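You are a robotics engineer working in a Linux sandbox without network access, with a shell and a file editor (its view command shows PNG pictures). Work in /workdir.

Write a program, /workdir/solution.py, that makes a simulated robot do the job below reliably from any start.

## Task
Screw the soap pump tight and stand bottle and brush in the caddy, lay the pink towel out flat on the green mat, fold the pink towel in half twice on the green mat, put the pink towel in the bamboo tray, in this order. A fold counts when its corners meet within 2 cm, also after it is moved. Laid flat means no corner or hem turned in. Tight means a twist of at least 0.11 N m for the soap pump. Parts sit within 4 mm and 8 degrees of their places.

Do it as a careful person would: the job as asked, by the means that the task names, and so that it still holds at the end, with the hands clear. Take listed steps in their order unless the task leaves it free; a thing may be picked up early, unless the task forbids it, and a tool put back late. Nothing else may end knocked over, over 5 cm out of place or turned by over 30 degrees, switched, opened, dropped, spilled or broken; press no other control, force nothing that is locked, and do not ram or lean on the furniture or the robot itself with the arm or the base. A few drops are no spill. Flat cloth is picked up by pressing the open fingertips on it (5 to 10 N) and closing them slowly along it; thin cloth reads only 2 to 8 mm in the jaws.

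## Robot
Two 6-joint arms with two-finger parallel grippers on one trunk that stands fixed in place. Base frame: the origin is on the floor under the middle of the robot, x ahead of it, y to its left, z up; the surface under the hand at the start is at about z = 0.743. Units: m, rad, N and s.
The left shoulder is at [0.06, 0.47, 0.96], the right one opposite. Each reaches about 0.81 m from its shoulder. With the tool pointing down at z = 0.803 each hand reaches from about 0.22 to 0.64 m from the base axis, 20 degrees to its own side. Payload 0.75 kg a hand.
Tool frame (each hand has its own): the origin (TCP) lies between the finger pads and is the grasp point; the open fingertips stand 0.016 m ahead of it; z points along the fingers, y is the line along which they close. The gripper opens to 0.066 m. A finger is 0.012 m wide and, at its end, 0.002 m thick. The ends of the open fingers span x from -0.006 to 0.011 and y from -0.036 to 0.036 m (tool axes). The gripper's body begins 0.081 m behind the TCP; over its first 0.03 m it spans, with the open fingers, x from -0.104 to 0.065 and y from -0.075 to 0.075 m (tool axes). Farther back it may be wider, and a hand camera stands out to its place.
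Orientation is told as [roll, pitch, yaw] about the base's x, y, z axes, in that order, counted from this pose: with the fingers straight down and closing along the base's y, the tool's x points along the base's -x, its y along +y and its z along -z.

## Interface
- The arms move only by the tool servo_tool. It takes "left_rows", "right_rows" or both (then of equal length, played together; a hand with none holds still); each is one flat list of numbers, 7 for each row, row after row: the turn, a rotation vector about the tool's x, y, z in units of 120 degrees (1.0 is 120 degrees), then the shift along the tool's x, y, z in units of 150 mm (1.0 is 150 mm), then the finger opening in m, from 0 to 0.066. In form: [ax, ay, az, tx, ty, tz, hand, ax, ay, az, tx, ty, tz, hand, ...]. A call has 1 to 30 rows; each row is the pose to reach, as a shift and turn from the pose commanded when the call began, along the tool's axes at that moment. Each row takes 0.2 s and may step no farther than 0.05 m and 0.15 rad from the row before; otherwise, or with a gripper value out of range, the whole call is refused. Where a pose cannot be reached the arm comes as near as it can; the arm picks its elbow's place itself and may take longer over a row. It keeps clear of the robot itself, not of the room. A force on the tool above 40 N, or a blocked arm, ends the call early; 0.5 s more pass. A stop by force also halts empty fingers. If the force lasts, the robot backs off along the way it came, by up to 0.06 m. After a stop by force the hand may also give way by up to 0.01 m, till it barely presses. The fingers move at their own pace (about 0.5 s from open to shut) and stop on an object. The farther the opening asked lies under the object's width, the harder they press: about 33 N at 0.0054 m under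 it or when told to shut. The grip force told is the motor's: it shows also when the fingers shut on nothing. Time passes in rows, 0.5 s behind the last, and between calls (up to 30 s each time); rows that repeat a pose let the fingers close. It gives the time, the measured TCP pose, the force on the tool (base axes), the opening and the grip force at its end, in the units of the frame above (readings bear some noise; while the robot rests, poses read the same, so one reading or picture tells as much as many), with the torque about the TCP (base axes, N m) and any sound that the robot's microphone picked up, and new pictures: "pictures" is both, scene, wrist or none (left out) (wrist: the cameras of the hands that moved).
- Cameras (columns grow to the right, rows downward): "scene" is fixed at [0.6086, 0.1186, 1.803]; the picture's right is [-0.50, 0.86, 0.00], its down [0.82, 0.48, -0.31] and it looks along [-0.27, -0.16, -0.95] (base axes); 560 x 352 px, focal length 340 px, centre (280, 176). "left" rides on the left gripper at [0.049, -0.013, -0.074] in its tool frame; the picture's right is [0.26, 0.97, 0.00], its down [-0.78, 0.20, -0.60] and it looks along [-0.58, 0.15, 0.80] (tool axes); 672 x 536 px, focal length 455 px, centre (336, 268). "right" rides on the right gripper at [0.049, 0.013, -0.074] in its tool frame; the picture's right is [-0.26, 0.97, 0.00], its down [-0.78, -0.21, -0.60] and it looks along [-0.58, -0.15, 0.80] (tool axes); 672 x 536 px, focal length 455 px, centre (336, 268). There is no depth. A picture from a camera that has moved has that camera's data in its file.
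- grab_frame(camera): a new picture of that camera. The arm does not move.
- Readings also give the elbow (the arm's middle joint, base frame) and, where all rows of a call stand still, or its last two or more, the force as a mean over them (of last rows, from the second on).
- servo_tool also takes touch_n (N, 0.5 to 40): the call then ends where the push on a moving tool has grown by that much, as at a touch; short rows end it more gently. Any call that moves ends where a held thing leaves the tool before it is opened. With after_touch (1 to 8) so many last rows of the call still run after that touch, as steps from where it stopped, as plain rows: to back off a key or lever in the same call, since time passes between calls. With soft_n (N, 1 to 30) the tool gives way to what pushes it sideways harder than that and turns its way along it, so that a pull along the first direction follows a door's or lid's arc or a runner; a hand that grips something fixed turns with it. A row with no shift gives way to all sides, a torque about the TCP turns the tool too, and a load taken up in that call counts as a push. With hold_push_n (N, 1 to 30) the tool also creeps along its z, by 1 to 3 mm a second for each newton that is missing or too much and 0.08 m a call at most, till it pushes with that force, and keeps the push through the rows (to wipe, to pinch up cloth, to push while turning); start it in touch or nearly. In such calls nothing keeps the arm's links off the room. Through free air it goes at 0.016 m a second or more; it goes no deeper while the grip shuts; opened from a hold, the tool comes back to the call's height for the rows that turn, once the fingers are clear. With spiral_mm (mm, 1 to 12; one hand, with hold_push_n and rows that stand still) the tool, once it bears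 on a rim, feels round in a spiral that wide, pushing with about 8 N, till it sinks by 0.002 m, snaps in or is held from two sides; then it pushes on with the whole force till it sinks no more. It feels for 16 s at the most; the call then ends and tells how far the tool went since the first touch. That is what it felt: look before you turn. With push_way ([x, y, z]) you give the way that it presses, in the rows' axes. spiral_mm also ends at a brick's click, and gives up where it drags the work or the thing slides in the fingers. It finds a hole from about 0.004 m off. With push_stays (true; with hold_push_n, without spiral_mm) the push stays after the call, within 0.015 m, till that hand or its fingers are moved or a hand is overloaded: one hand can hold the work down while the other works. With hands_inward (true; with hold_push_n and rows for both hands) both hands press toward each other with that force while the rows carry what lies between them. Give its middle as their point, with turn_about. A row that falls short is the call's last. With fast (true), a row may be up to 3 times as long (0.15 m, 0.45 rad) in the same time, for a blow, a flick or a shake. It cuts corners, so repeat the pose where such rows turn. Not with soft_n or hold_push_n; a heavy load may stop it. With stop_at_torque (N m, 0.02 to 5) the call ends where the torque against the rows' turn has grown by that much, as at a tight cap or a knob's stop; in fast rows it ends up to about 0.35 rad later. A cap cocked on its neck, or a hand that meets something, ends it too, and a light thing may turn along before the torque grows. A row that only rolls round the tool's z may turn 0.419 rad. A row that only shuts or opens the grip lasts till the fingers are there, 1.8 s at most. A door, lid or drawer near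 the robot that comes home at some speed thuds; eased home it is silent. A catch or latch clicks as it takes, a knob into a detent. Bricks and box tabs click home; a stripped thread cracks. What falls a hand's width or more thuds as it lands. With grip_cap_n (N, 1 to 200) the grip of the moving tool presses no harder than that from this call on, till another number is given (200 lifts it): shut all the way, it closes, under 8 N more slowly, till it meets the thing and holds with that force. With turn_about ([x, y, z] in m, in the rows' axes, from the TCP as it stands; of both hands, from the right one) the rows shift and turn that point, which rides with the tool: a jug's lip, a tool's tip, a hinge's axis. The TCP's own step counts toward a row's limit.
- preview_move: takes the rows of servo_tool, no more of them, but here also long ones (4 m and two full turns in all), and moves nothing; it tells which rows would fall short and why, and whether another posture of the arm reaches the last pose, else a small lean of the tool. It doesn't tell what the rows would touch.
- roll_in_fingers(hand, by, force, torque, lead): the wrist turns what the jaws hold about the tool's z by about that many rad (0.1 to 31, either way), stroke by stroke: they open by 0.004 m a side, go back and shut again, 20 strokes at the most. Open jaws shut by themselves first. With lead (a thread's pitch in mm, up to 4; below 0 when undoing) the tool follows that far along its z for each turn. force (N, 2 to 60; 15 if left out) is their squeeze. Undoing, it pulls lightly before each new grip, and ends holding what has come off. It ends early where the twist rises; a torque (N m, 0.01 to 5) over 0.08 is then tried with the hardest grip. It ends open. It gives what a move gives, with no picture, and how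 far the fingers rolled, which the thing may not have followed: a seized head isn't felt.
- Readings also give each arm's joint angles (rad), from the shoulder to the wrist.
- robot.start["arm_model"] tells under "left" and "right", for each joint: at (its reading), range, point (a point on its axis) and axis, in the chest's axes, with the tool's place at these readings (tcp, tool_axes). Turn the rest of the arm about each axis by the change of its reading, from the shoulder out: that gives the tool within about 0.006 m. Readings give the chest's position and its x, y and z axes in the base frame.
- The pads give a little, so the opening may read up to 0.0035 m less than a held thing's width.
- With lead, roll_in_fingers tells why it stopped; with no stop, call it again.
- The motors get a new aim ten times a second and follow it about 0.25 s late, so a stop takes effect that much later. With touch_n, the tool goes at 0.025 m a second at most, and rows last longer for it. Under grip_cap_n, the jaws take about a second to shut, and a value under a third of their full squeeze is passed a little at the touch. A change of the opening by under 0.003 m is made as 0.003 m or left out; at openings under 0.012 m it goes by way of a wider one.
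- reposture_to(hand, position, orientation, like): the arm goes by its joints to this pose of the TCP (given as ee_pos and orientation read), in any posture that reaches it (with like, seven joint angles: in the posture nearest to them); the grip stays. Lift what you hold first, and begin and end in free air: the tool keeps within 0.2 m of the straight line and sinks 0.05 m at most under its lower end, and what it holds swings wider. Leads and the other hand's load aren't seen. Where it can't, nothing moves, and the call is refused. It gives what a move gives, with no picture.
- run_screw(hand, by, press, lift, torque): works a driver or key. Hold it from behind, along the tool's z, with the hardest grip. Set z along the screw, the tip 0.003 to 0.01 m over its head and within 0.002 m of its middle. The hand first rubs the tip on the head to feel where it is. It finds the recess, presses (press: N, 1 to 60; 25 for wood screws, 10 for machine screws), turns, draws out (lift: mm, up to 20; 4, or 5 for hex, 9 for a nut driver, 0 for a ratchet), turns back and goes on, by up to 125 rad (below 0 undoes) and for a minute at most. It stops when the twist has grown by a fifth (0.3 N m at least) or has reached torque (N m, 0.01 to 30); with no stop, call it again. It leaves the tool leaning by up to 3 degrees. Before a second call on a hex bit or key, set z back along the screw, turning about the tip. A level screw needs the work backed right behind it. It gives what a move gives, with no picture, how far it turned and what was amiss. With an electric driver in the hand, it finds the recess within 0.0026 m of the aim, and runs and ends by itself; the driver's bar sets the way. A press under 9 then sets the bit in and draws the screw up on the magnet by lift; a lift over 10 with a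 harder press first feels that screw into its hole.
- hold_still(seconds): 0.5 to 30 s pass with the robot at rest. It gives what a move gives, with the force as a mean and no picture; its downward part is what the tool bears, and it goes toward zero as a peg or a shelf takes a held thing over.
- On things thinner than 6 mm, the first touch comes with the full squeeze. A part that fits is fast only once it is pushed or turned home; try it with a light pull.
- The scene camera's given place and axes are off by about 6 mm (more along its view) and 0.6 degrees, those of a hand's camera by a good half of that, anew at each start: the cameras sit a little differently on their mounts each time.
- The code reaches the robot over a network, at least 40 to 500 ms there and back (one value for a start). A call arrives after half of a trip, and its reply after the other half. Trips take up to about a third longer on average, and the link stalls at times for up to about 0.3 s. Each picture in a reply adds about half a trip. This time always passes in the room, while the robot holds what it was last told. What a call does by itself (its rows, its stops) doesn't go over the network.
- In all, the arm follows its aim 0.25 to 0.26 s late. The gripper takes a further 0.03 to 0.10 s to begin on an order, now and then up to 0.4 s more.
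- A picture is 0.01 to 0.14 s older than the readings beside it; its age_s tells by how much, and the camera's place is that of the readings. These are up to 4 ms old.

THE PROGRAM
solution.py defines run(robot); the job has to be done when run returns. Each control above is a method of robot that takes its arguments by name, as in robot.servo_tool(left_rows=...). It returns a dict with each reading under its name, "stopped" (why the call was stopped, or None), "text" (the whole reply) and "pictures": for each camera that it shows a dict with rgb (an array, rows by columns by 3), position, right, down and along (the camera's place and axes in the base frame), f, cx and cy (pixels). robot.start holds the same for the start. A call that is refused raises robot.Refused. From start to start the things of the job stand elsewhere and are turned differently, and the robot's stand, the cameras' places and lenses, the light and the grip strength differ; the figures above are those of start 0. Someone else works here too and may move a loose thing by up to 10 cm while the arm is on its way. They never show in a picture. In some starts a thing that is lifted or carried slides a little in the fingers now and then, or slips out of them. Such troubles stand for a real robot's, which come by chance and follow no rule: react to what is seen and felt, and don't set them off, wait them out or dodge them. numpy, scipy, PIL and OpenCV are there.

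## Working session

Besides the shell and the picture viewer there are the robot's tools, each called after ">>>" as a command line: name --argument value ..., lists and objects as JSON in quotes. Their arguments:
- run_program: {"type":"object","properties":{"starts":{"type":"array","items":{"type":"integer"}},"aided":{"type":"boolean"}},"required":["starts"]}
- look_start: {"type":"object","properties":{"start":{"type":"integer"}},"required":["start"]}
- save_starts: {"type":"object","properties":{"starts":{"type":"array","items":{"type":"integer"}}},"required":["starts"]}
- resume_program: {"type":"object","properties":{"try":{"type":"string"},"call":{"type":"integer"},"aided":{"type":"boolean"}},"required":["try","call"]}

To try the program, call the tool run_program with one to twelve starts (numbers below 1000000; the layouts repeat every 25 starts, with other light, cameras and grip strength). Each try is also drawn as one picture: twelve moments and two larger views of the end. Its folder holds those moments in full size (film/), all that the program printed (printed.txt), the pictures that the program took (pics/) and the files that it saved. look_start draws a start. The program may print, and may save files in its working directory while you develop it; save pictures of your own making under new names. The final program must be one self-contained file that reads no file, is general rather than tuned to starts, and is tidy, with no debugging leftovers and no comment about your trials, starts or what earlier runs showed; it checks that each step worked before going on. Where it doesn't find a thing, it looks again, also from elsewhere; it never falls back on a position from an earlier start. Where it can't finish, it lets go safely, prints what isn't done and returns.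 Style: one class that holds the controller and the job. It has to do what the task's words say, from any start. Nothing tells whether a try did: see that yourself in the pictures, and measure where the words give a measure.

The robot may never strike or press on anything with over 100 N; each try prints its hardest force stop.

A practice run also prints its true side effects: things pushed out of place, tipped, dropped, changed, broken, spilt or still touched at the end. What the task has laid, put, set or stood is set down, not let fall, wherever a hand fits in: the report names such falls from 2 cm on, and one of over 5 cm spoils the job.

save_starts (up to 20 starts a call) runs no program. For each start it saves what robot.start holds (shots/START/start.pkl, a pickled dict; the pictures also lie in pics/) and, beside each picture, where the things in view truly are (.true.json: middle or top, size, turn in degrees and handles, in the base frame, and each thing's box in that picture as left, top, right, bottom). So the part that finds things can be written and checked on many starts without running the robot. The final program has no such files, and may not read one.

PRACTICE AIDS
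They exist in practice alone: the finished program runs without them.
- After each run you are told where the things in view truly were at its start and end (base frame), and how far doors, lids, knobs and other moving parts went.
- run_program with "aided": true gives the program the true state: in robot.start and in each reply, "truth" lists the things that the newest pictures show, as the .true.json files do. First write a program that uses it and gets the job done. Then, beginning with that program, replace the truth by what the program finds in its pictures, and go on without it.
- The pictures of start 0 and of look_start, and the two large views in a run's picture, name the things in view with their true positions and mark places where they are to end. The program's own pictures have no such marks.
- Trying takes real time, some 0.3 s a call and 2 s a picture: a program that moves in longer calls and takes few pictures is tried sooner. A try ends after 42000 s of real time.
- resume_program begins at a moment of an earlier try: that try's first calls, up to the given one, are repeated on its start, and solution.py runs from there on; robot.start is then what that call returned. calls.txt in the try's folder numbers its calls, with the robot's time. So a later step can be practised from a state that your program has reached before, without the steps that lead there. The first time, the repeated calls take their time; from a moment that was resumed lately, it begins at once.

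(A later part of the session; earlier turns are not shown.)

```bash
cd /workdir/dev; wc -l src/*; cat src/p_towel.py
```

```text
   310 src/a_head.py
   279 src/b_things.py
   160 src/c_cloth.py
   335 src/j_motion.py
   471 src/m_things.py
   543 src/p_towel.py
     4 src/z_run.py
  2102 total

    # ------------------------------------------------------------ holding cloth

    def fingertip(self, hand):
        position, axes = self.goal(hand)
        return position + axes @ FINGERTIP

    def spin(self, hand):
        """How far the hand is rolled against the plane of its arm."""
        arm = self.arm[hand]
        return -arm.goal[5] * arm.links.sense[5] - arm.goal[3] * arm.links.sense[3] * np.cos(arm.goal[4])

    def unleaned(self, hand):
        """The tool's axes as they are turned now, but with the fingers straight down."""
        axes = self.goal(hand)[1]
        return turn(turn_between(axes[:, 2], -UP)) @ axes

    def reaching(self, hand, tip, axes):
        """These tool axes, swung outward just enough for the fingertips to reach a point."""
        hinge = level(self.outward(hand, tip) - np.pi / 2)
        for lean in np.radians(np.arange(0, 120, 3)):
            leaned = turn(lean * hinge) @ axes
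            if self.within_reach(hand, tip - leaned @ FINGERTIP, leaned):
                return leaned
        raise RuntimeError(f"the {hand} hand cannot reach {np.round(tip, 3)}")

    def pinch_axes(self, hand, tip, closing, freedom=0.0, roll=0.0, margin=0.016):
        """A tool that closes about along a heading; roll lowers the finger that lies toward that heading."""
        out = self.outward(hand, tip)
        options = sorted(((lean, off, flip) for lean in np.radians(np.arange(-20, 53, 4)) for flip in (0, np.pi)
                          for off in np.linspace(-freedom, freedom, 7 if freedom else 1)),
                         key=lambda option: abs(option[0]) + 0.7 * abs(option[1]) + 0.1 * option[2])
        for margin, roll in ((margin, roll), (margin / 2, roll), (0.003, roll), (0.003, roll / 2), (0.0, 0.0)):
            for lean, off, flip in options:
                yaw = out + wrap(closing + off - np.pi / 2 - out, np.pi)
                axes = turn(roll * level(closing + off + np.pi / 2)) @ tool_axes(yaw + flip, lean, yaw)
                if abs(wrap(yaw + flip - out)) < 2.2 and all(
                        self.has_room(tip + 0.012 * UP + shift * level(closing) - axes @ FINGERTIP, axes, 0.0, None, margin, hand)
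                        for shift in (-0.012, 0.012)):
                    return axes
        raise RuntimeError(f"the {hand} hand cannot reach {np.round(tip, 3)}")

    def trace(self, tips, axes=None, step=0.03, **options):
        """Leads the fingertips of one or both hands through lists of points, in step with each other."""
        legs = {hand: [] for hand in tips}
        for hand, points in tips.items():
            joints = self.arm[hand].goal
            for point, frame in zip(points, axes[hand] if axes else [self.unleaned(hand)] * len(points)):
                frame = self.reaching(hand, point, frame)
                leg = np.array([joints] + self.line(hand, point - frame @ FINGERTIP, frame, step / 3, joints))
                legs[hand].append(leg)
                joints = leg[-1]
        counts = [round(max(max(1, (len(leg) - 1) * max(1 / 3, np.abs(np.diff(leg, axis=0)).max() / 0.28)) for leg in both))
                  for both in zip(*legs.values())]
        return self.follow({hand: [row for leg, count in zip(legs[hand], counts) for row in resampled(leg, count)]
                            for hand in tips}, **options)

    def carry_cloth(self, tips, axes=None, step=0.04):
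        stopped = self.trace(tips, axes, step)
        if not all(self.holds_cloth(hand) for hand in tips):
            raise RuntimeError("the towel slipped from the fingers")
        if stopped:
            raise RuntimeError("the towel could not be moved")

    def come_over(self, grips):
        """Brings open hands through free air to above their grips."""
        paths = {}
        for hand, grip in grips.items():
            top = at_height(grip.middles[0], SAFE_Z)
            frame = self.reaching(hand, top, grip.axes)
            paths[hand] = self.arc(hand, self.posture(hand, top - frame @ FINGERTIP, frame))
        self.follow(paths, dict.fromkeys(grips, OPEN))
        for hand in grips:
            if not self.arm[hand].sure:
                self.resync(hand)

    def rise(self, *hands):
        self.trace({hand: [at_height(self.fingertip(hand), max(SAFE_Z, self.fingertip(hand)[2]))] for hand in hands},
                   {hand: [self.goal(hand)[1]] for hand in hands}, 0.045)

    def turn_down(self, tips):
        """Brings hands that may hold the towel to points, the fingers down, by the shortest way of the joints."""
        ends = {}
        for hand, tip in tips.items():
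            axes = self.reaching(hand, tip, self.unleaned(hand))
            ends[hand] = self.posture(hand, tip - axes @ FINGERTIP, axes)
        count = max(len(self.arc(hand, end)) for hand, end in ends.items())
        return self.follow({hand: resampled(np.array([self.arm[hand].goal, end]), count) for hand, end in ends.items()})

    def slide_fingers(self, middles, opening, **options):
        """Moves the fingers steadily to an opening while their middle goes through points, one for each row."""
        paths, openings = {}, {}
        for hand, points in middles.items():
            arm, axes = self.arm[hand], self.reaching(hand, points[-1], self.goal(hand)[1])
            paths[hand] = [self.line(hand, point - axes @ FINGERTIP, axes)[-1] for point in [*points, points[-1], points[-1]]]
            openings[hand] = np.r_[np.linspace(arm.opening, opening, len(points) + 1)[1:], opening, opening]
        return self.follow(paths, openings, free=False, **options)

    def press(self, tips, axes, firm):
        """Lowers the fingertips toward points until they press on something.

        Returns how much higher they have to aim to keep a share of that pressure."""
        give = {hand: PRESS * np.clip((norm((tip - self.arm[hand].links.shoulder)[:2]) / 0.52) ** 2, 0.65, 1.2)
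                for hand, tip in tips.items()}
        rise = {hand: -give[hand] for hand in tips}
        for _ in range(4):
            stopped = self.trace({hand: [tip + rise[hand] * UP] for hand, tip in tips.items()},
                                 {hand: [frame] for hand, frame in axes.items()}, 0.008, free=False)
            if stopped:
                return {hand: self.fingertip(hand)[2] - tip[2] - firm * give[hand] for hand, tip in tips.items()}
            errors = {hand: self.pose(hand)[0][2] - self.goal(hand)[0][2] - give[hand] for hand in tips}
            self.say("press", mm(list(errors.values())), "rise", mm(list(rise.values())), [mm(self.pose(hand)[0] - self.goal(hand)[0]).tolist() for hand in tips])
            rise = {hand: rise[hand] + errors[hand] for hand in tips}
            if all(errors[hand] > -0.35 * give[hand] for hand in tips):
                break
        return {hand: rise[hand] + (1 - firm) * give[hand] for hand in tips}

    def shut(self, hands, rows, force):
        """Closes the fingers steadily while the arms stand still."""
        tracks = {hand: np.c_[np.tile(self.arm[hand].command, (rows + 3, 1)),
                              np.r_[np.linspace(self.arm[hand].opening, 0, rows + 1), 0, 0]] for hand in hands}
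        for hand in hands:
            self.arm[hand].opening = 0.0
        self.play(tracks, grip_cap_n=force)

    def pinch(self, grips, force=200):
        """Presses the open fingertips on the cloth, closes them along it, and lifts them a little."""
        axes = {hand: grip.axes for hand, grip in grips.items()}
        span = max(grip.span for grip in grips.values())
        self.trace({hand: grip.middles[0] + np.outer([0.04, 0.015], UP) for hand, grip in grips.items()},
                   {hand: [axes[hand]] * 2 for hand in grips}, openings=dict.fromkeys(grips, span))
        rise = self.press({hand: grip.middles[0] for hand, grip in grips.items()}, axes, max(grip.firm for grip in grips.values()))
        sweeps = any(len(grip.middles) > 2 for grip in grips.values())
        stopped = self.slide_fingers({hand: grip.middles[1:] + rise[hand] * UP for hand, grip in grips.items()},
                                     0.0 if sweeps else span, grip_cap_n=200)
        if stopped or not sweeps:
            self.shut(grips, 3 if sweeps else 9, force)
        self.say("drift", [mm(placed(self.pose(h), FINGERTIP) - g.middles[-1]).tolist() for h, g in grips.items()]); self.mark("shut")
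        self.trace({hand: [self.fingertip(hand) + grip.lift] for hand, grip in grips.items()},
                   {hand: [axes[hand]] for hand in grips}, 0.015, free=False)
        for hand in grips:
            if not self.arm[hand].sure:
                self.resync(hand)
        self.say("width", [float(mm(self.width(hand))) for hand in grips]); self.mark("lifted")
        return all(self.holds_cloth(hand) for hand in grips)

    def top_grip(self, hand, point, closing, freedom, layers):
        """A grip in which both fingers gather the cloth between them."""
        axes = self.pinch_axes(hand, at_height(point, MAT_Z), closing, freedom)
        point = at_height(point, MAT_Z + layers * LAYER + 0.005 * abs(axes[2, 0]))
        return SimpleNamespace(middles=np.array([point, point]), axes=axes, span=0.054, lift=0.03 * UP, firm=1.0)

    def edge_grip(self, hand, edge, outward, span=0.058, roll=0.06, layer=1, freedom=0.0):
        """A grip in which one finger rests on a layer of the cloth while the other sweeps its edge up against it."""
        edge, height = at_height(edge, MAT_Z), layer * LAYER - 0.0005
        axes = self.pinch_axes(hand, edge - 0.035 * outward, heading(outward), freedom, roll)
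        across = axes[:, 1] * np.sign(axes[:, 1] @ outward)
        inner = at_height(edge + 0.009 * unit(at_height(across, 0)) - span * across, MAT_Z + 0.005 * abs(axes[2, 0]))
        middles = [inner + opening / 2 * across + max(height, -opening * across[2]) * UP for opening in np.linspace(span, 0, 11)]
        return SimpleNamespace(middles=np.array(middles), axes=axes, span=span, lift=0.03 * (UP - outward), firm=1.0)

    def holds_cloth(self, hand):
        return 0.0001 < self.width(hand) < 0.03

    def lay_down(self, ends, way, drop, axes=None):
        """Lifts the held cloth, which hangs down by a drop, and lays it down behind the hands as they go one way to their ends."""
        axes = axes or {hand: self.unleaned(hand) for hand in ends}
        starts = {hand: at_height(end - (drop + 0.055) * way, MAT_Z + drop + 0.02) for hand, end in ends.items()}
        self.carry_cloth({hand: [at_height(self.fingertip(hand), start[2] + 0.03), start + 0.035 * UP, start]
                          for hand, start in starts.items()}, {hand: [self.unleaned(hand), axes[hand], axes[hand]] for hand in ends})
        self.tw()
        self.carry_cloth({hand: [starts[hand] + 0.07 * way - 0.04 * UP, end - 0.03 * way + 0.02 * UP, end]
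                          for hand, end in ends.items()}, {hand: [axes[hand]] * 3 for hand in ends}, 0.025)
        self.tw()

    def release_cloth(self, ways, opening, stroke=0.0):
        """Opens the hands so that the finger on one side moves away and the other follows by a stroke, and lifts them."""
        across = {hand: at_height(self.goal(hand)[1][:, 1], 0) for hand in ways}
        shifts = np.linspace(0, opening / 2 + stroke, 6)[1:, None]
        self.slide_fingers({hand: self.fingertip(hand) + shifts * np.sign(across[hand] @ way) * across[hand]
                            for hand, way in ways.items()}, opening)
        self.rise(*ways)

    def viewpoint(self, hand, target, distance, slant, bearing=None):
        """The tool's pose from which its camera looks at a target, as steeply as the arm allows."""
        camera = self.arm[hand].camera
        bearing = self.outward(hand, target) if bearing is None else bearing
        for slant in np.arange(slant, 1.7, 0.05):
            ahead, axes = tool_axes(bearing, slant)[:, 2], tool_axes(bearing, slant - 0.62)
            axes = turn(turn_between(axes @ camera.axes[:, 2], ahead)) @ axes
            position = target - distance * ahead - axes @ camera.position
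            if self.within_reach(hand, position, axes):
                return position, axes
        raise RuntimeError(f"the {hand} hand cannot look at {np.round(target, 3)}")

    def watch(self, hand, target, distance, slant=0.4, bearing=None):
        self.travel(hand, *self.viewpoint(hand, target, distance, slant, bearing), OPEN)
        return self.look(hand)

    def inspect(self, spots):
        """For each hand, a picture of its spot from straight above."""
        self.follow({hand: self.arc(hand, self.posture(hand, *self.viewpoint(hand, at_height(spot, MAT_Z), 0.3, 0.0, 0.0)))
                     for hand, spot in spots.items()}, dict.fromkeys(spots, OPEN))
        return {hand: self.look(hand) for hand in spots}

    def on_mat(self, x, y, z=0.0):
        return at_height(self.mat, MAT_Z) + about_z(self.mat[2]) @ [x, y, z]

    def survey(self, layers=1):
        """The towel as the scene camera shows it with the arms out of the way."""
        self.park(*HANDS)
        sheet = sheet_of(cloth_map([self.look("scene")], MAT_Z + LAYER * (layers + 1) / 4)[0])
        self.say("sheet", mm(sheet.middle), mm(sheet.size), "area %.3f" % (sheet.area / TOWEL.prod()), np.round([corner_angle(sheet, c) for c in sheet.corners], 2), [has_open_edge(sheet, s) for s in (-1, 1)], lies_flat(sheet)); self.tw()
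        return sheet

    # ------------------------------------------------------------ spreading the towel

    def grab_heap(self, sheet):
        """Takes a heap by the tip that sticks out most, a folded towel by its open corner. Returns the hand that holds it."""
        middle, folded = sheet.points.mean(0), sheet.area > 0.85 * sheet.size.prod()
        hand = "left" if middle[1] > 0.05 else "right"
        for attempt in range(4):
            cloth = cloth_map([self.watch(hand, middle, 0.42)], MAT_Z + 0.008)[0]
            if attempt == 0 and folded:
                tip, inward = cloth_tip(cloth, level(np.radians(-45 if middle[1] < self.mat[1] - 0.28 else -135)))
                place = tip + 0.042 * inward, heading(inward) + np.pi / 2, 0.6, min(TOWEL.prod() / sheet.area, 4)
            elif attempt == 0:
                points = GRID[cloth]
                far = points[np.argmax(norm(points - points.mean(0)))]
                tip, inward = cloth_tip(cloth, unit(far - points.mean(0)), far)
                place = tip + 0.028 * inward, heading(inward) + np.pi / 2, 0.6, 1
            else:
                depth = cv2.distanceTransform(cloth.astype(np.uint8), cv2.DIST_L2, 5) * CELL
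                points = GRID[depth > min(0.01 + 0.015 * attempt + 0.035 * folded, 0.8 * depth.max())]
                point = points[np.argmin(norm(points - [0.4, 0.2 * SIDE[hand], 0]))]
                place = point, self.outward(hand, point) + np.pi / 2, 0.4, min(TOWEL.prod() / sheet.area, 4)
< truncated lines 246-296 >
                raise RuntimeError("the towel slipped from the fingers")
            if length > enough and self.holds_cloth(holder):
                return span
            self.set_fingers(holder, OPEN)
            holder, span = taker, 0.487
        raise RuntimeError("the towel's corners were not found")

    def lay_out(self, side, span, height, drop, axes=None):
        """Lays the towel on the mat by the corners of a long edge, which ends on the near (-1) or far (1) side."""
        ahead = np.clip(0.4 - self.mat[0], -0.02, 0.02) + side * (drop - TOWEL[0] / 2)
        self.lay_down({hand: self.on_mat(ahead, SIDE[hand] * span / 2 - 0.019, height) for hand in HANDS},
                      side * level(self.mat[2]), drop, axes)
        self.release_cloth({hand: np.array([side, 0.5 * SIDE[hand], 0]) for hand in HANDS}, 0.04, 0.02)
        self.laid_by = side

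    def shake_out(self, sheet):
        """Finds opposite corners, lays the towel down by them, and changes one for a corner of a long edge."""
        span, middle = self.take_diagonal(sheet), self.mat[1] - 0.03
        self.lay_down({hand: np.array([0.51, middle + SIDE[hand] * span / 2, MAT_Z + 0.02]) for hand in HANDS}, level(0), 0.25)
        hand, tip = top_flap(self.look("scene"), middle)
        self.release_cloth({hand: level(SIDE[hand] * np.pi / 2)}, 0.05)
        for _ in range(3):
            view = self.watch(hand, at_height(tip, MAT_Z), 0.33)
            tip, inward = cloth_tip(cloth_map([view], MAT_Z + 0.005)[0], level(SIDE[hand] * np.radians(160)), tip)
            self.say("flap", hand, mm(tip), inward)
            if self.pinch({hand: self.edge_grip(hand, tip + 0.006 * inward, -inward, 0.054, freedom=0.6)}):
                return self.lay_out(-1, 0.39, 0.016, 0.278)
        raise RuntimeError("the towel's corner could not be picked up")

    def lift_edge(self, corners, side, layer=1):
        """Takes a long edge of the first or second layer by its two corners. Returns the way along it."""
        along = unit(corners["left"] - corners["right"])
        outward = side * np.cross(along, UP)
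        grips = {hand: self.edge_grip(hand, corners[hand] - SIDE[hand] * INSET * along, outward, layer=layer) for hand in HANDS}
        self.come_over(grips)
        if not self.pinch(grips):
            self.trace({hand: [grip.middles[-1] + 0.008 * UP] for hand, grip in grips.items()})
            self.release_cloth(dict.fromkeys(HANDS, outward), 0.04, 0.03)
            raise RuntimeError("the towel's corners could not be picked up")
        self.tw()
        return along

    def lay_again(self, corners, side, layer=1):
        """Lifts the towel by the two free corners of a long edge, so that whatever is turned in falls open."""
        along = self.lift_edge(corners, side, layer)
        span = min(norm(self.fingertip("left") - self.fingertip("right")) + 0.02, TOWEL[1] + 0.008 - 2 * INSET)
        swing = about_z(self.mat[2] + np.pi / 2 - heading(along))
        self.lay_out(side, span, 0.012, 0.255, {hand: swing @ self.unleaned(hand) for hand in HANDS})

    def spread_towel(self):
        """Returns the towel once it lies flat on the mat."""
        side = 1
        for _ in range(6):
            sheet = self.survey()
            if lies_flat(sheet) and np.all(np.abs(sheet.points - self.on_mat(0, 0))[:, :2] < MAT_HALF + 0.004):
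                return sheet
            sides = [one for one in (side, -side) if has_open_edge(sheet, one)]
            if sides:
                self.lay_again({hand: sheet.corners[sides[0], SIDE[hand]] for hand in HANDS}, sides[0])
            else:
                self.shake_out(sheet)
            side = -sides[0] if sides else 1
        raise RuntimeError("the towel does not come to lie flat")

    def drop_towel(self):
        """After a step has failed: lowers what the hands still hold onto the mat, and lets go."""
        holding = [hand for hand in HANDS if self.arm[hand].opening == 0]
        for hand in HANDS:
            if hand not in holding:
                self.set_fingers(hand, OPEN)
                self.rise(hand)
                self.park(hand)
        if holding:
            spots = {hand: self.on_mat(0, SIDE[hand] * (0.03 + 0.05 * len(holding))) for hand in holding}
            self.rise(*holding)
            self.turn_down({hand: spot + 0.3 * UP for hand, spot in spots.items()})
            self.trace({hand: [spot + 0.05 * UP] for hand, spot in spots.items()})
            self.release_cloth({hand: SIDE[hand] * level(np.pi / 2) for hand in holding}, OPEN)

    # ------------------------------------------------------------ folding the towel

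    def inspect_fold(self, bases, ways, layers):
        """Looks down on the corners of a fold, whose lowest layer is expected at these places.

        Returns for each the corner of the top layer, that of all layers together, and their gap both ways."""
        corners = {}
        for hand, view in self.inspect(bases).items():
            base = at_height(bases[hand], MAT_Z + 0.75 * layers * LAYER)
            top, outer = stack_corner(view, base - 0.005 * ways[hand].sum(0), ways[hand])
            seen, known = ways[hand] @ (outer - top), ways[hand] @ (base - top)
            gap = np.where(seen > layers * LAYER / 2, seen, np.minimum(known, seen))
            self.say("gap", hand, view.n, [mm(v).tolist() for v in (top, outer, base, seen, known, norm(gap))]); self.mark("check")
            corners[hand] = SimpleNamespace(top=top, outer=outer, gap=gap)
        return corners

    def fold_long(self, sheet):
        """Carries the far corners over onto the near ones, which are drawn along a little. Returns how they meet."""
        first = self.lift_edge({hand: sheet.corners[1, SIDE[hand]] for hand in HANDS}, 1)
        along = unit(sheet.corners[-1, 1] - sheet.corners[-1, -1])
        across, paths = np.cross(along, UP), {}
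        middle = (sheet.corners[-1, 1] + sheet.corners[-1, -1]) / 2 + (0.011 if self.laid_by > 0 else 0.002) * across
        for hand in HANDS:
            start = self.fingertip(hand)
            end = middle + SIDE[hand] * (0.216 - INSET) * along + (0.0415 + 0.003 * SIDE[hand]) * across
            paths[hand] = [at_height(start + share * (end - start), MAT_Z + height)
                           for share, height in ((0.3, 0.085), (0.55, 0.095), (0.8, 0.06), (0.95, 0.028), (1, 0.018))]
        swing = about_z(heading(along) - heading(first))
        self.carry_cloth(paths, {hand: [swing @ self.unleaned(hand)] * 5 for hand in HANDS}, 0.02)
        self.release_cloth(dict.fromkeys(HANDS, -across), 0.05)
        return self.inspect_fold({hand: middle + SIDE[hand] * TOWEL[1] / 2 * along for hand in HANDS},
                                 {hand: np.array([-across, SIDE[hand] * along]) for hand in HANDS}, 2)

    def spread_and_fold(self):
        """Lays the towel flat and folds it once, and opens it again until the corners meet well. Returns their places."""
        for _ in range(4):
            self.steps_done = 3
            sheet = self.spread_towel()
            self.steps_done = 4
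            self.note_flat()  #dev
            corners = self.fold_long(sheet)
            if all(abs(corner.gap[0]) < 0.013 and norm(corner.gap) < 0.018 for corner in corners.values()):
                return {hand: corner.outer for hand, corner in corners.items()}
            self.say("REOPEN")
            self.lay_again({hand: corner.top for hand, corner in corners.items()}, -1, layer=2)
        raise RuntimeError("the corners of the folded towel do not meet")

    def fold_across(self, corners):
        """Carries the left end of the doubled towel over onto its right end. Returns the place of its four corners."""
        along = unit(corners["left"] - corners["right"])
        across = np.cross(along, UP)
        grips = {"left": self.edge_grip("left", corners["left"] + 0.055 * across - 0.002 * along, along, roll=0.17, layer=2)}
        self.park("right")
        self.come_over(grips)
        if not self.pinch(grips):
            raise RuntimeError("the towel could not be picked up")
        axes = self.unleaned("left")
        apex = np.array([self.fingertip("left")[0], 0.235, MAT_Z + 0.22])
        self.carry_cloth({"left": [at_height(self.fingertip("left"), MAT_Z + 0.14), apex, apex - 0.06 * along - 0.02 * UP]},
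                         {"left": [axes] * 3}, 0.025)
        base = sheet_of(cloth_map([self.look("scene")], MAT_Z + LAYER)[0] & (GRID[..., 1] < 0.06))
        ways, axes = -base.axes.T[[1, 0]], about_z(heading(base.axes[:, 1]) - heading(along)) @ axes
        corner = base.corners[-1, -1] + 0.003 * ways.sum(0)
        self.say("base", mm(corner), mm(base.size)); self.mark("apex")
        end = at_height(corner - np.array([0.046, 0.058]) @ ways, MAT_Z + 0.028)
        self.carry_cloth({"left": [end - 0.03 * ways[0] + 0.025 * UP, end, end]}, {"left": [axes] * 3}, 0.02)
        self.follow({"left": [self.arm["left"].goal]})
        self.release_cloth({"left": ways[0]}, self.width("left") + 0.03, 0.027)
        self.park("left")
        corner = self.inspect_fold({"right": corner}, {"right": ways}, 4)["right"]
        if norm(corner.gap) > 0.019:
            raise RuntimeError(f"the corners of the folded towel lie {1000 * norm(corner.gap):.0f} mm apart")
        return corner.outer

    # ------------------------------------------------------------ putting the towel away

    def find_tray(self):
        """The middle of the tray's floor, and its axes with x pointing away from the robot."""
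        if not (self.notice(self.look("scene"), TRAY)
                or self.notice(self.watch("right", self.on_mat(0, -0.39), 0.45, 0.1, 0.0), TRAY)):
            raise RuntimeError("the bamboo tray was not found")
        origin, frame = self.things[TRAY.name]
        return origin + 0.006 * UP, about_z(wrap(heading(frame[:, 0]), np.pi))

    def take_stack(self, sheet, corner):
        """Sets the fingers on the mat on both sides of the four corners, slides them up to the hems, and gathers them."""
        inward = unit(sheet.axes[:, 0] + sheet.axes[:, 1])
        middles = at_height(corner, MAT_Z) + np.outer([0.02, 0.029], inward)
        axes = self.pinch_axes("right", middles[1], heading(inward) + np.pi / 2, margin=0.008)
        grip = SimpleNamespace(middles=middles + 0.005 * abs(axes[2, 0]) * UP, axes=axes, span=OPEN,
                               lift=0.025 * (UP + 0.3 * inward), firm=0.4)
        self.say("corner", mm(corner), mm(grip.middles[-1]), axes[:, 2]); self.mark("before")
        self.come_over({"right": grip})
        if not self.pinch({"right": grip}, 10):
            raise RuntimeError("the folded towel could not be picked up")
        return grip

    def stow(self, corner):
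        """Lifts the folded towel by its four corners and lays it in the tray, the open end away from the robot."""
        sheet = self.survey(4)
        if sheet.area > 0.31 * TOWEL.prod():
            raise RuntimeError("the towel's layers do not lie on each other")
        floor, frame = self.find_tray()
        grip = self.take_stack(sheet, corner)
        here, swing = at_height(grip.middles[-1], MAT_Z), frame @ about_z(np.pi / 2) @ sheet.axes.T
        pull, drop = unit(here - sheet.middle), 0.135 + norm(here - sheet.middle)
        pitched = turn(0.45 * np.cross(pull, UP)) @ grip.axes
        self.carry_cloth({"right": [here - 0.04 * pull + 0.14 * UP, here - 0.06 * pull + (drop + 0.04) * UP]},
                         {"right": [pitched] * 2}, 0.025)
        self.mark("hanging")
        middle = floor + frame @ [-0.01, 0.003, 0]
        end = middle + swing @ (grip.middles[-1] - sheet.middle)
        path = [at_height(end, floor[2] + height) - back * swing @ pull
                for back, height in ((drop, drop + 0.04), (drop - 0.005, drop - 0.005), (0.1, 0.105), (0.03, 0.035))]
        self.carry_cloth({"right": path + [end + 0.006 * UP]}, {"right": [swing @ pitched] * 3 + [swing @ grip.axes] * 2}, 0.025)
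        self.mark("over")
        self.slide_fingers({"right": [end + 0.004 * UP] * 5}, 0.058)
        self.rise("right")
        self.check_stowed(middle + swing @ (corner - sheet.middle), floor, frame)

    def check_stowed(self, corner, floor, frame):
        """Makes sure that the corners still meet and that all of the towel lies within the tray's rim."""
        view, ways = self.inspect({"right": corner})["right"], np.array([frame[:, 0], -frame[:, 1]])
        top, outer = stack_corner(view, corner - 0.005 * ways.sum(0), ways)
        self.say("gap tray", view.n, [mm(v).tolist() for v in (top, outer, corner, ways @ (outer - top), norm(outer - top))]); self.mark("moved")
        self.side_looks(top, outer, floor, frame)  #dev
        if norm(outer - top) > 0.0165:
            raise RuntimeError("the corners of the folded towel have shifted")
        sheet = self.survey(4)
        if self.notice(self.look("scene"), TRAY, track=True):
            floor, frame = self.things[TRAY.name]
        reach = np.percentile(np.abs((sheet.points - floor) @ frame)[:, :2], 99.5, axis=0)
        self.say("reach", mm(reach))
        if sheet.area > 0.31 * TOWEL.prod() or np.any(reach > TRAY_HALF + 0.008):
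            raise RuntimeError("the towel does not lie folded within the tray")

    def put_towel_away(self):
        corner = self.fold_across(self.spread_and_fold())
        self.steps_done = 5
        self.stow(corner)
        self.steps_done = 6

    # ------------------------------------------------------------ the whole job

    def persist(self, recover, step, *arguments, attempts=4):
        """Does a step. Where it fails, gets the hands free and begins the step anew."""
        for attempt in range(1, attempts + 1):
            self.retrying = attempt > 1
            try:
                return step(*arguments)
            except Exception as failure:
                self.trouble(failure)  #dev
                print(f"Attempt {attempt} to {STEPS[self.steps_done]} failed: {failure}.")
                try:
                    recover()
                except Exception:
                    self.stand_down()
        raise RuntimeError(f"{attempts} attempts have failed")

    def stand_down(self):
        """Opens both hands, and takes them up and out of the way."""
        self.cargo = None
        for hand in HANDS:
            with suppress(Exception):
                self.set_fingers(hand, OPEN)
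                self.rise(hand)
                self.park(hand)

    def work(self):
        try:
            self.persist(self.stand_down, self.calibrate, attempts=2)
            self.fill_caddy()
            self.persist(self.drop_towel, self.put_towel_away, attempts=10)
            print("The job is done.")
        except Exception as failure:
            self.stand_down()
            print(f"Stopped: {failure}. Not done: {'; '.join(STEPS[self.steps_done:])}.")
```

```bash
cd /workdir/dev; cat src/z_run.py; cat src/a_head.py; cat build.sh; cat exp/all2.py
```

```text
def run(robot):
    Job(robot).work()
"""Screws the pump on the soap bottle, fills the caddy, then spreads, folds and stows the towel."""
from contextlib import suppress
from itertools import combinations
from types import SimpleNamespace

import cv2
import numpy as np
from scipy.ndimage import binary_fill_holes, gaussian_filter, gaussian_filter1d, map_coordinates
from scipy.optimize import least_squares
from scipy.spatial.transform import Rotation

STEPS = ("screw the soap pump tight", "stand the bottle in the caddy", "stand the brush in the caddy",
         "lay the towel out flat", "fold the towel twice", "put the towel in the tray")
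HANDS = ("left", "right")
SIDE = {"left": 1.0, "right": -1.0}
UP = np.array([0.0, 0.0, 1.0])
DOWNWARD = np.diag([-1.0, 1.0, -1.0])
OPEN = 0.066
TIP = 0.0165                # fingertips ahead of the TCP
PAD_X = 0.0025              # middle of the pads along the tool's x
TABLE_Z, MAT_Z = 0.740, 0.743
MAT_HALF = np.array([0.185, 0.26])
TRAY_HALF = np.array([0.145, 0.105])
TOWEL = np.array([0.297, 0.435])
LAYER = 0.006               # thickness of the towel
INSET = 0.018               # of a grip from the corner of the towel
FINGERTIP = np.array([0.0035, 0.0, TIP])
TIGHT = 0.21                # N m on the wrist: the twist that is asked for, and the joint's own friction
PRESS = 0.005               # aiming this far under a surface presses it with about 7 N
SAFE_Z = 0.94               # above everything on the table
PLATFORM_X, PLATFORM_Z = 0.175, 0.84
BASE_RADIUS = 0.1           # kept free round each shoulder
CELL = 0.002                # of the map of the table
GRID = np.stack(np.meshgrid(np.arange(0.17, 0.87, CELL), np.arange(-0.64, 0.46, CELL), 0.0, indexing="ij"), -1)[:, :, 0]

# Straight edges of a finger as the hand's camera sees them (tool axes, y counted from the pad).
FINGER_EDGES = np.array([[[-1.25, 0.0, 16.5], [-21.7, 5.67, -40.0]],
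                         [[-1.25, 0.0, 16.5], [2.8, 0.0, 16.7]],
                         [[8.42, 2.24, 16.9], [16.0, 17.8, -20.0]]]) / 1000
# Joint angles from which a hand's camera sees several edges of the mat.
SURVEY_POSTURES = np.array([[1.0, -0.3, 2.3, 0.0, 0.5, 2.0], [0.3, 0.6, 0.8, 0.9, 1.6, 1.5],
                            [1.1, -0.3, 2.3, -0.8, 1.0, 0.0], [0.0, 0.5, 1.4, 0.6, 1.9, -1.1],
                            [0.1, -0.7, 2.5, 0.5, 0.7, -2.6]])
PARK_POSTURE = np.array([-0.5, -0.45, 1.95, 0.0, 1.55, 0.0])
# Spots on the mat that suit the arms' reach: for the bottle, for whatever lies, and for small things that stand.
BOTTLE_SPOT, LYING_SPOT, STANDING_SPOT = np.array([[0.31, 0.03, MAT_Z], [0.35, 0.175, MAT_Z], [0.45, 0.11, MAT_Z]])


# ---------------------------------------------------------------- geometry

def turn(vector):
    return cv2.Rodrigues(np.asarray(vector, float))[0]


def turn_of(matrix):
    return Rotation.from_matrix(matrix).as_rotvec()


def turn_between(first, second):
    axis = np.cross(first, second)
    return unit(axis) * np.arctan2(norm(axis), first @ second)


def resampled(rows, count):
    """So many rows in even steps along these, without the first."""
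    times = np.linspace(0, len(rows) - 1, count + 1)[1:]
    return np.array([np.interp(times, np.arange(len(rows)), column) for column in rows.T]).T


def about_z(angle):
    c, s = np.cos(angle), np.sin(angle)
    return np.array([[c, -s, 0], [s, c, 0], [0, 0, 1]])


def about_y(angle):
    c, s = np.cos(angle), np.sin(angle)
    return np.array([[c, 0, s], [0, 1, 0], [-s, 0, c]])


def norm(vector):
    return np.linalg.norm(vector, axis=-1)


def unit(vector):
    return vector / (norm(vector)[..., None] + 1e-12)


def wrap(angle, period=2 * np.pi):
    return (angle + period / 2) % period - period / 2


def heading(vector):
    return np.arctan2(vector[1], vector[0])


def level(angle):
    return np.array([np.cos(angle), np.sin(angle), 0.0])


def at_height(point, z):
    return np.array([point[0], point[1], z])


def tool_axes(yaw, lean=0.0, toward=None):
    """Fingers down and turned by yaw, then swung by lean toward a heading (default: the yaw)."""
    toward = yaw if toward is None else toward
    return turn(lean * level(toward - np.pi / 2)) @ about_z(yaw) @ DOWNWARD


def leanings(yaw, out, most):
    """Tool axes that face along a heading or against it, each after its cost. They lean outward, or along the heading."""
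    return [(lean + 20 * flip + 0.1 * k, tool_axes(yaw + flip * np.pi, np.radians(lean), toward))
            for lean in range(0, most, 4) for flip in (0, 1) for k, toward in enumerate((out, yaw, yaw + np.pi))]


def arm_links(model, chest):
    """Link lengths and joint senses of an arm, from the robot's own description."""
    points, axes, angles = np.array(model["point"]), np.array(model["axis"]), np.array(model["at"])
    upper, fore, hand = points[3] - points[1], points[5] - points[3], model["tcp"] - points[5]
    sense = np.sign([axes[0, 2], 1, 1, axes[4] @ fore, 1, axes[6] @ hand])
    bend = np.arctan2(upper @ level(angles[0] * sense[0]), upper[2]) - angles[1]
    return SimpleNamespace(shoulder=points[1] + chest, upper=norm(upper), bend=bend, fore=norm(fore),
                           hand=norm(hand), sense=sense, limits=np.delete(model["range"], 2, 0))


def arm_points(links, joints):
    """Elbow, wrist, TCP and tool axes at these joint angles."""
    a = joints * links.sense
    waist = about_z(a[0])
    elbow = links.shoulder + links.upper * (waist @ about_y(a[1] + links.bend))[:, 2]
    forearm = waist @ about_y(a[1] + a[2])
    wrist = elbow + links.fore * forearm[:, 2]
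    axes = forearm @ about_z(a[3]) @ about_y(a[4]) @ about_z(a[5])
    return elbow, wrist, wrist + links.hand * axes[:, 2], axes


def forward(links, joints):
    return arm_points(links, joints)[2:]


def inverse(links, position, axes, near, margin=0.0):
    """The joint angles nearest to `near` that give this pose; None where there are none."""
    reach = position - links.hand * axes[:, 2] - links.shoulder
    radius, span = np.hypot(reach[0], reach[1]), norm(reach)
    cosine = (links.upper ** 2 + span ** 2 - links.fore ** 2) / (2 * links.upper * span)
    if abs(cosine) > 1:
        return None
    upper = np.arctan2(radius, reach[2]) - np.arccos(cosine)
    fore = np.arctan2(radius - links.upper * np.sin(upper), reach[2] - links.upper * np.cos(upper))
    rest = (about_z(heading(reach)) @ about_y(fore)).T @ axes
    options = []
    for flip in (1, -1):
        roll = np.arctan2(flip * rest[1, 2], flip * rest[0, 2])
        pitch = flip * np.arccos(np.clip(rest[2, 2], -1, 1))
        spin = heading(((about_z(roll) @ about_y(pitch)).T @ rest)[:, 0])
        joints = links.sense * [heading(reach), upper - links.bend, fore - upper + links.bend, roll, pitch, spin]
        if np.all(joints > links.limits[:, 0] + margin) and np.all(joints < links.limits[:, 1] - margin):
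            options.append(joints)
    return min(options, key=lambda joints: norm(joints - near), default=None)


def sag_and_friction(links, joints):
    """How far each soft joint hangs from its command, and half the width of its friction band."""
    elbow, wrist, tcp, _ = arm_points(links, joints)
    out = level(joints[0] * links.sense[0])
    r_elbow, r_wrist, r_tcp = ((point - links.shoulder) @ out for point in (elbow, wrist, tcp))
    on_shoulder = 7.6 * r_elbow + 7.6 * r_wrist + 3.9 * r_tcp
    on_elbow = 7.6 * (r_wrist - r_elbow) + 3.9 * (r_tcp - r_elbow)
    sag = np.array([0, 3.4 * on_shoulder, 1.5 * on_elbow, 0, 0, 0])
    band = np.array([3, 3 + 2.2 * abs(on_shoulder), 5 + 2 * abs(on_elbow), 4, 6, 4])
    return sag / 1000, band / 1000


# ---------------------------------------------------------------- pictures

def project(view, points):
    local = (points - view.position) @ view.axes
    return local[..., :2] / np.maximum(local[..., 2:], 1e-3) * view.f + view.centre


def rays(view, pixels):
    flat = (np.asarray(pixels, float) - view.centre) / view.f
    return np.concatenate([flat, np.ones(flat.shape[:-1] + (1,))], -1) @ view.axes.T


def on_plane(view, pixels, z):
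    ray = rays(view, pixels)
    return view.position + ray * ((z - view.position[2]) / np.minimum(ray[..., 2:], -1e-3))


def shifted(view, change):
    """The view with its camera moved and turned by a small change (base axes)."""
    return SimpleNamespace(**{**vars(view), "position": view.position + change[:3],
                              "axes": turn(change[3:6]) @ view.axes})


def sample(image, pixels):
    where = [pixels[..., 1], pixels[..., 0]]
    if image.ndim == 2:
        return map_coordinates(image, where, order=1, mode="nearest")
    return np.stack([map_coordinates(plane, where, order=1, mode="nearest") for plane in np.moveaxis(image, 2, 0)], -1)


def within(image, pixels, border=2):
    return np.all((pixels >= border) & (pixels <= np.array(image.shape[1::-1]) - 1 - border), axis=-1)


def colours(rgb, white=1.0, blur=0.8):
    """Brightness, redness and blueness (both as logarithms against green) of a picture."""
    image = (cv2.GaussianBlur(rgb.astype(np.float32), (0, 0), blur) + 2) / np.float32(white)
    return image[..., 1], np.log(image[..., 0] / image[..., 1]), np.log(image[..., 2] / image[..., 1])


def opened(mask, size):
    return cv2.morphologyEx(mask.astype(np.uint8), cv2.MORPH_OPEN, np.ones((size, size), np.uint8))


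def blobs(mask, least):
    """The connected parts of a mask with at least so many pixels, the largest first."""
    count, labels, stats, _ = cv2.connectedComponentsWithStats(mask.astype(np.uint8))
    order = sorted(range(1, count), key=lambda k: -stats[k, cv2.CC_STAT_AREA])
    return [labels == k for k in order if stats[k, cv2.CC_STAT_AREA] >= least]


def outline(mask):
    contours = cv2.findContours(mask.astype(np.uint8), cv2.RETR_EXTERNAL, cv2.CHAIN_APPROX_NONE)[0]
    return max(contours, key=len)[:, 0].astype(float)


def peak_places(profiles):
    """For each row, where its highest value lies, to a fraction of a sample."""
    best = np.clip(np.argmax(profiles, 1), 1, profiles.shape[1] - 2)
    before, top, after = (profiles[np.arange(len(best)), best + k] for k in (-1, 0, 1))
    return best + np.clip(0.5 * (before - after) / np.minimum(before - 2 * top + after, -1e-9), -1, 1)


def green_mask(rgb):
    bright, red, blue = colours(rgb, blur=1.0)
    return opened((red + blue < -0.28) & (red < -0.08) & (red > -0.55) & (blue < -0.04) & (bright > 28), 5)


def mat_border(rgb, reach):
    """Pixels on the border between the green mat and the table, and the table's colour there."""
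    image = cv2.GaussianBlur(rgb.astype(np.float32), (0, 0), 1.0) + 2
    steps = np.linspace(-reach, reach, 21)
    pixels, table = [np.zeros((0, 2))], [np.zeros((0, 3))]
    for part in blobs(green_mask(rgb), 1500):
        border = gaussian_filter1d(outline(part), 3, axis=0, mode="wrap")
        normal = unit(np.roll(border, -3, 0) - np.roll(border, 3, 0))[::5, ::-1] * [-1, 1]
        lines = border[::5, None] + normal[:, None] * steps[:, None]
        seen = sample(image, lines)
        inner, outer = seen[:, :3, 0].mean(1), seen[:, -4:].mean(1)
        good = within(rgb, lines).all(1) & (outer[:, 0] > 1.6 * inner) & (outer.max(1) < 1.3 * outer.min(1))
        place = (peak_places(np.gradient(seen[..., 0], axis=1)) - 10) * reach / 10
        pixels.append((border[::5] + normal * place[:, None])[good])
        table.append(outer[good])
    return np.vstack(pixels), np.vstack(table)


def mat_corners(mat):
    flat = np.array([[-1, -1], [1, -1], [1, 1], [-1, 1]]) * MAT_HALF @ about_z(mat[2])[:2, :2].T + mat[:2]
    return np.c_[flat, np.full(4, MAT_Z)]


def border_misfit(view, pixels, mat):
    """Distance in pixels from each border pixel to the nearest edge of the mat."""
    corners = mat_corners(mat) - view.position
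    planes = np.cross(corners, np.roll(corners, -1, 0))
    misfit = rays(view, pixels) @ (planes / norm((planes @ view.axes)[:, :2])[:, None]).T * view.f
    return misfit[np.arange(len(misfit)), np.argmin(np.abs(misfit), 1)]


def finger_edges(opening):
    edges = FINGER_EDGES + [0, opening / 2, 0]
    return np.vstack([edges, edges * [1, -1, 1]])


def fit_mount(camera, image):
    """Corrects a hand camera's place in the tool frame from the open fingers' outline in a picture."""
    edges, change = finger_edges(OPEN), np.zeros(6)
    which = np.repeat(np.arange(6), [40, 8, 40] * 2)
    along = np.concatenate([np.linspace(0.1, 1, 40), np.linspace(0.3, 1.6, 8), np.linspace(0.1, 1, 40)] * 2)
    points = edges[which, 0] + (edges[which, 1] - edges[which, 0]) * along[:, None]
    inside = np.array([[0.004, sign * (OPEN / 2 + 0.003), -0.005] for sign in np.repeat([1, -1], 3)])

    def lines(view):
        ends = project(view, edges)
        normal = unit(ends[:, 1] - ends[:, 0])[:, ::-1] * [-1, 1]
        return ends[:, 0], normal * np.sign(np.sum((ends[:, 0] - project(view, inside)) * normal, 1))[:, None]

    for reach in (50, 20, 6, 3):
        view = shifted(camera, change)
        steps = np.arange(-reach, reach + 0.1, 0.5)
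        start, normal = project(view, points), lines(view)[1][which]
        across = start[:, None] + normal[:, None] * steps[:, None]
        seen = sample(image, across)
        rise = np.gradient(np.log(seen + 10) if reach > 6 else seen, axis=1)
        good = within(image, start, 8) & (seen[:, -1] > 1.3 * seen.min(1))
        found = start + normal * (peak_places(rise) * 0.5 - reach)[:, None]

        def misfit(x):
            origin, outward = lines(shifted(camera, x))
            distance = np.sum((found - origin[which]) * outward[which], 1)
            return np.r_[distance[good], x / ([0.006] * 3 + [0.008] * 3)]

        change = least_squares(misfit, change, loss="soft_l1" if reach > 6 else "cauchy",
                               f_scale=max(reach / 20, 0.5), x_scale=0.002).x
    return shifted(camera, change)


#!/bin/bash
# build.sh [experiment]  -> solution.py
cd /workdir/dev
for f in /workdir/runs/*/cal_*.pkl; do [ -f "$f" ] && cp -n "$f" cal/$(basename $f | sed 's/^cal_//'); done
cat src/[a-y]_*.py > lib.py
cat lib.py src/z_run.py | python3 strip.py > final.py
if [ -n "$1" ]; then cat lib.py devbase.py exp/$1.py > ../solution.py; else cp final.py ../solution.py; fi
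python3 -m py_compile final.py ../solution.py && echo built $1 $(date)
class P(Dev):
    pushed=False; twists=0
    def topple(self,shape,h):
        self.pushed=True; self.locate(shape); foot=self.things[shape.name][0]; cols=self.columns(shape); opts=[]
        for a in np.radians(np.arange(0,360,20)+self.variant*7):
            w=level(a); land=foot+.07*w; start=foot-.05*w+h*UP; end=foot+.02*w+h*UP
            try: axes=self.reaching('left',end,self.reaching('left',start,tool_axes(self.outward('left',foot))))
            except RuntimeError: continue
            if all(self.has_room(p-axes@FINGERTIP,axes,.01,shape,.005) for p in (start,end)) and .3<land[0]<.62 and land[1]<.45:
                opts.append((min(.07,(norm(cols[:,:2]-land[:2])-cols[:,3]).min())+.001*np.sin(a*3+self.variant),start,end,axes))
        if not opts: self.say('NOPUSH'); return
        _,start,end,axes=max(opts,key=lambda o:o[0])
        self.travel('left',start-axes@FINGERTIP,axes,.014); self.move('left',end-axes@FINGERTIP,step=.01); self.rise('left'); self.robot.hold_still(seconds=1.5)
        self.look('scene'); self.say('TOPPLED',self.true_pose(shape) and [self.true_pose(shape)[k] for k in ('centre','tilt','yaw')])
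        raise RuntimeError('toppled')
    def twist(self):
        t=super().twist(); self.twists+=1
        if self.variant%6==3 and self.twists==4: raise RuntimeError('interrupted')
        return t
    def stand_in_caddy(self,shape,caddy):
        if not self.pushed and self.variant%6==1: self.topple(DISPENSER,.1)
        if not self.pushed and self.variant%6==2 and shape is BRUSH: self.topple(BRUSH,.048)
        super().stand_in_caddy(shape,caddy); self.say('IN',shape.name)
    def put_towel_away(self):
        super().put_towel_away(); self.say('SUCCESS'); raise RuntimeError('again')
def run(robot):
    j=P(robot); j.cap=9000
    try:
        j.calibrate()
        try: j.fill_caddy(); j.say('FILLED')
        except RuntimeError as e: j.say('FAILED',e); j.stand_down()
        j.steps_done=3
        j.persist(j.drop_towel,j.put_towel_away,attempts=10)
    except TimeUp: j.say('TIMEUP')
```

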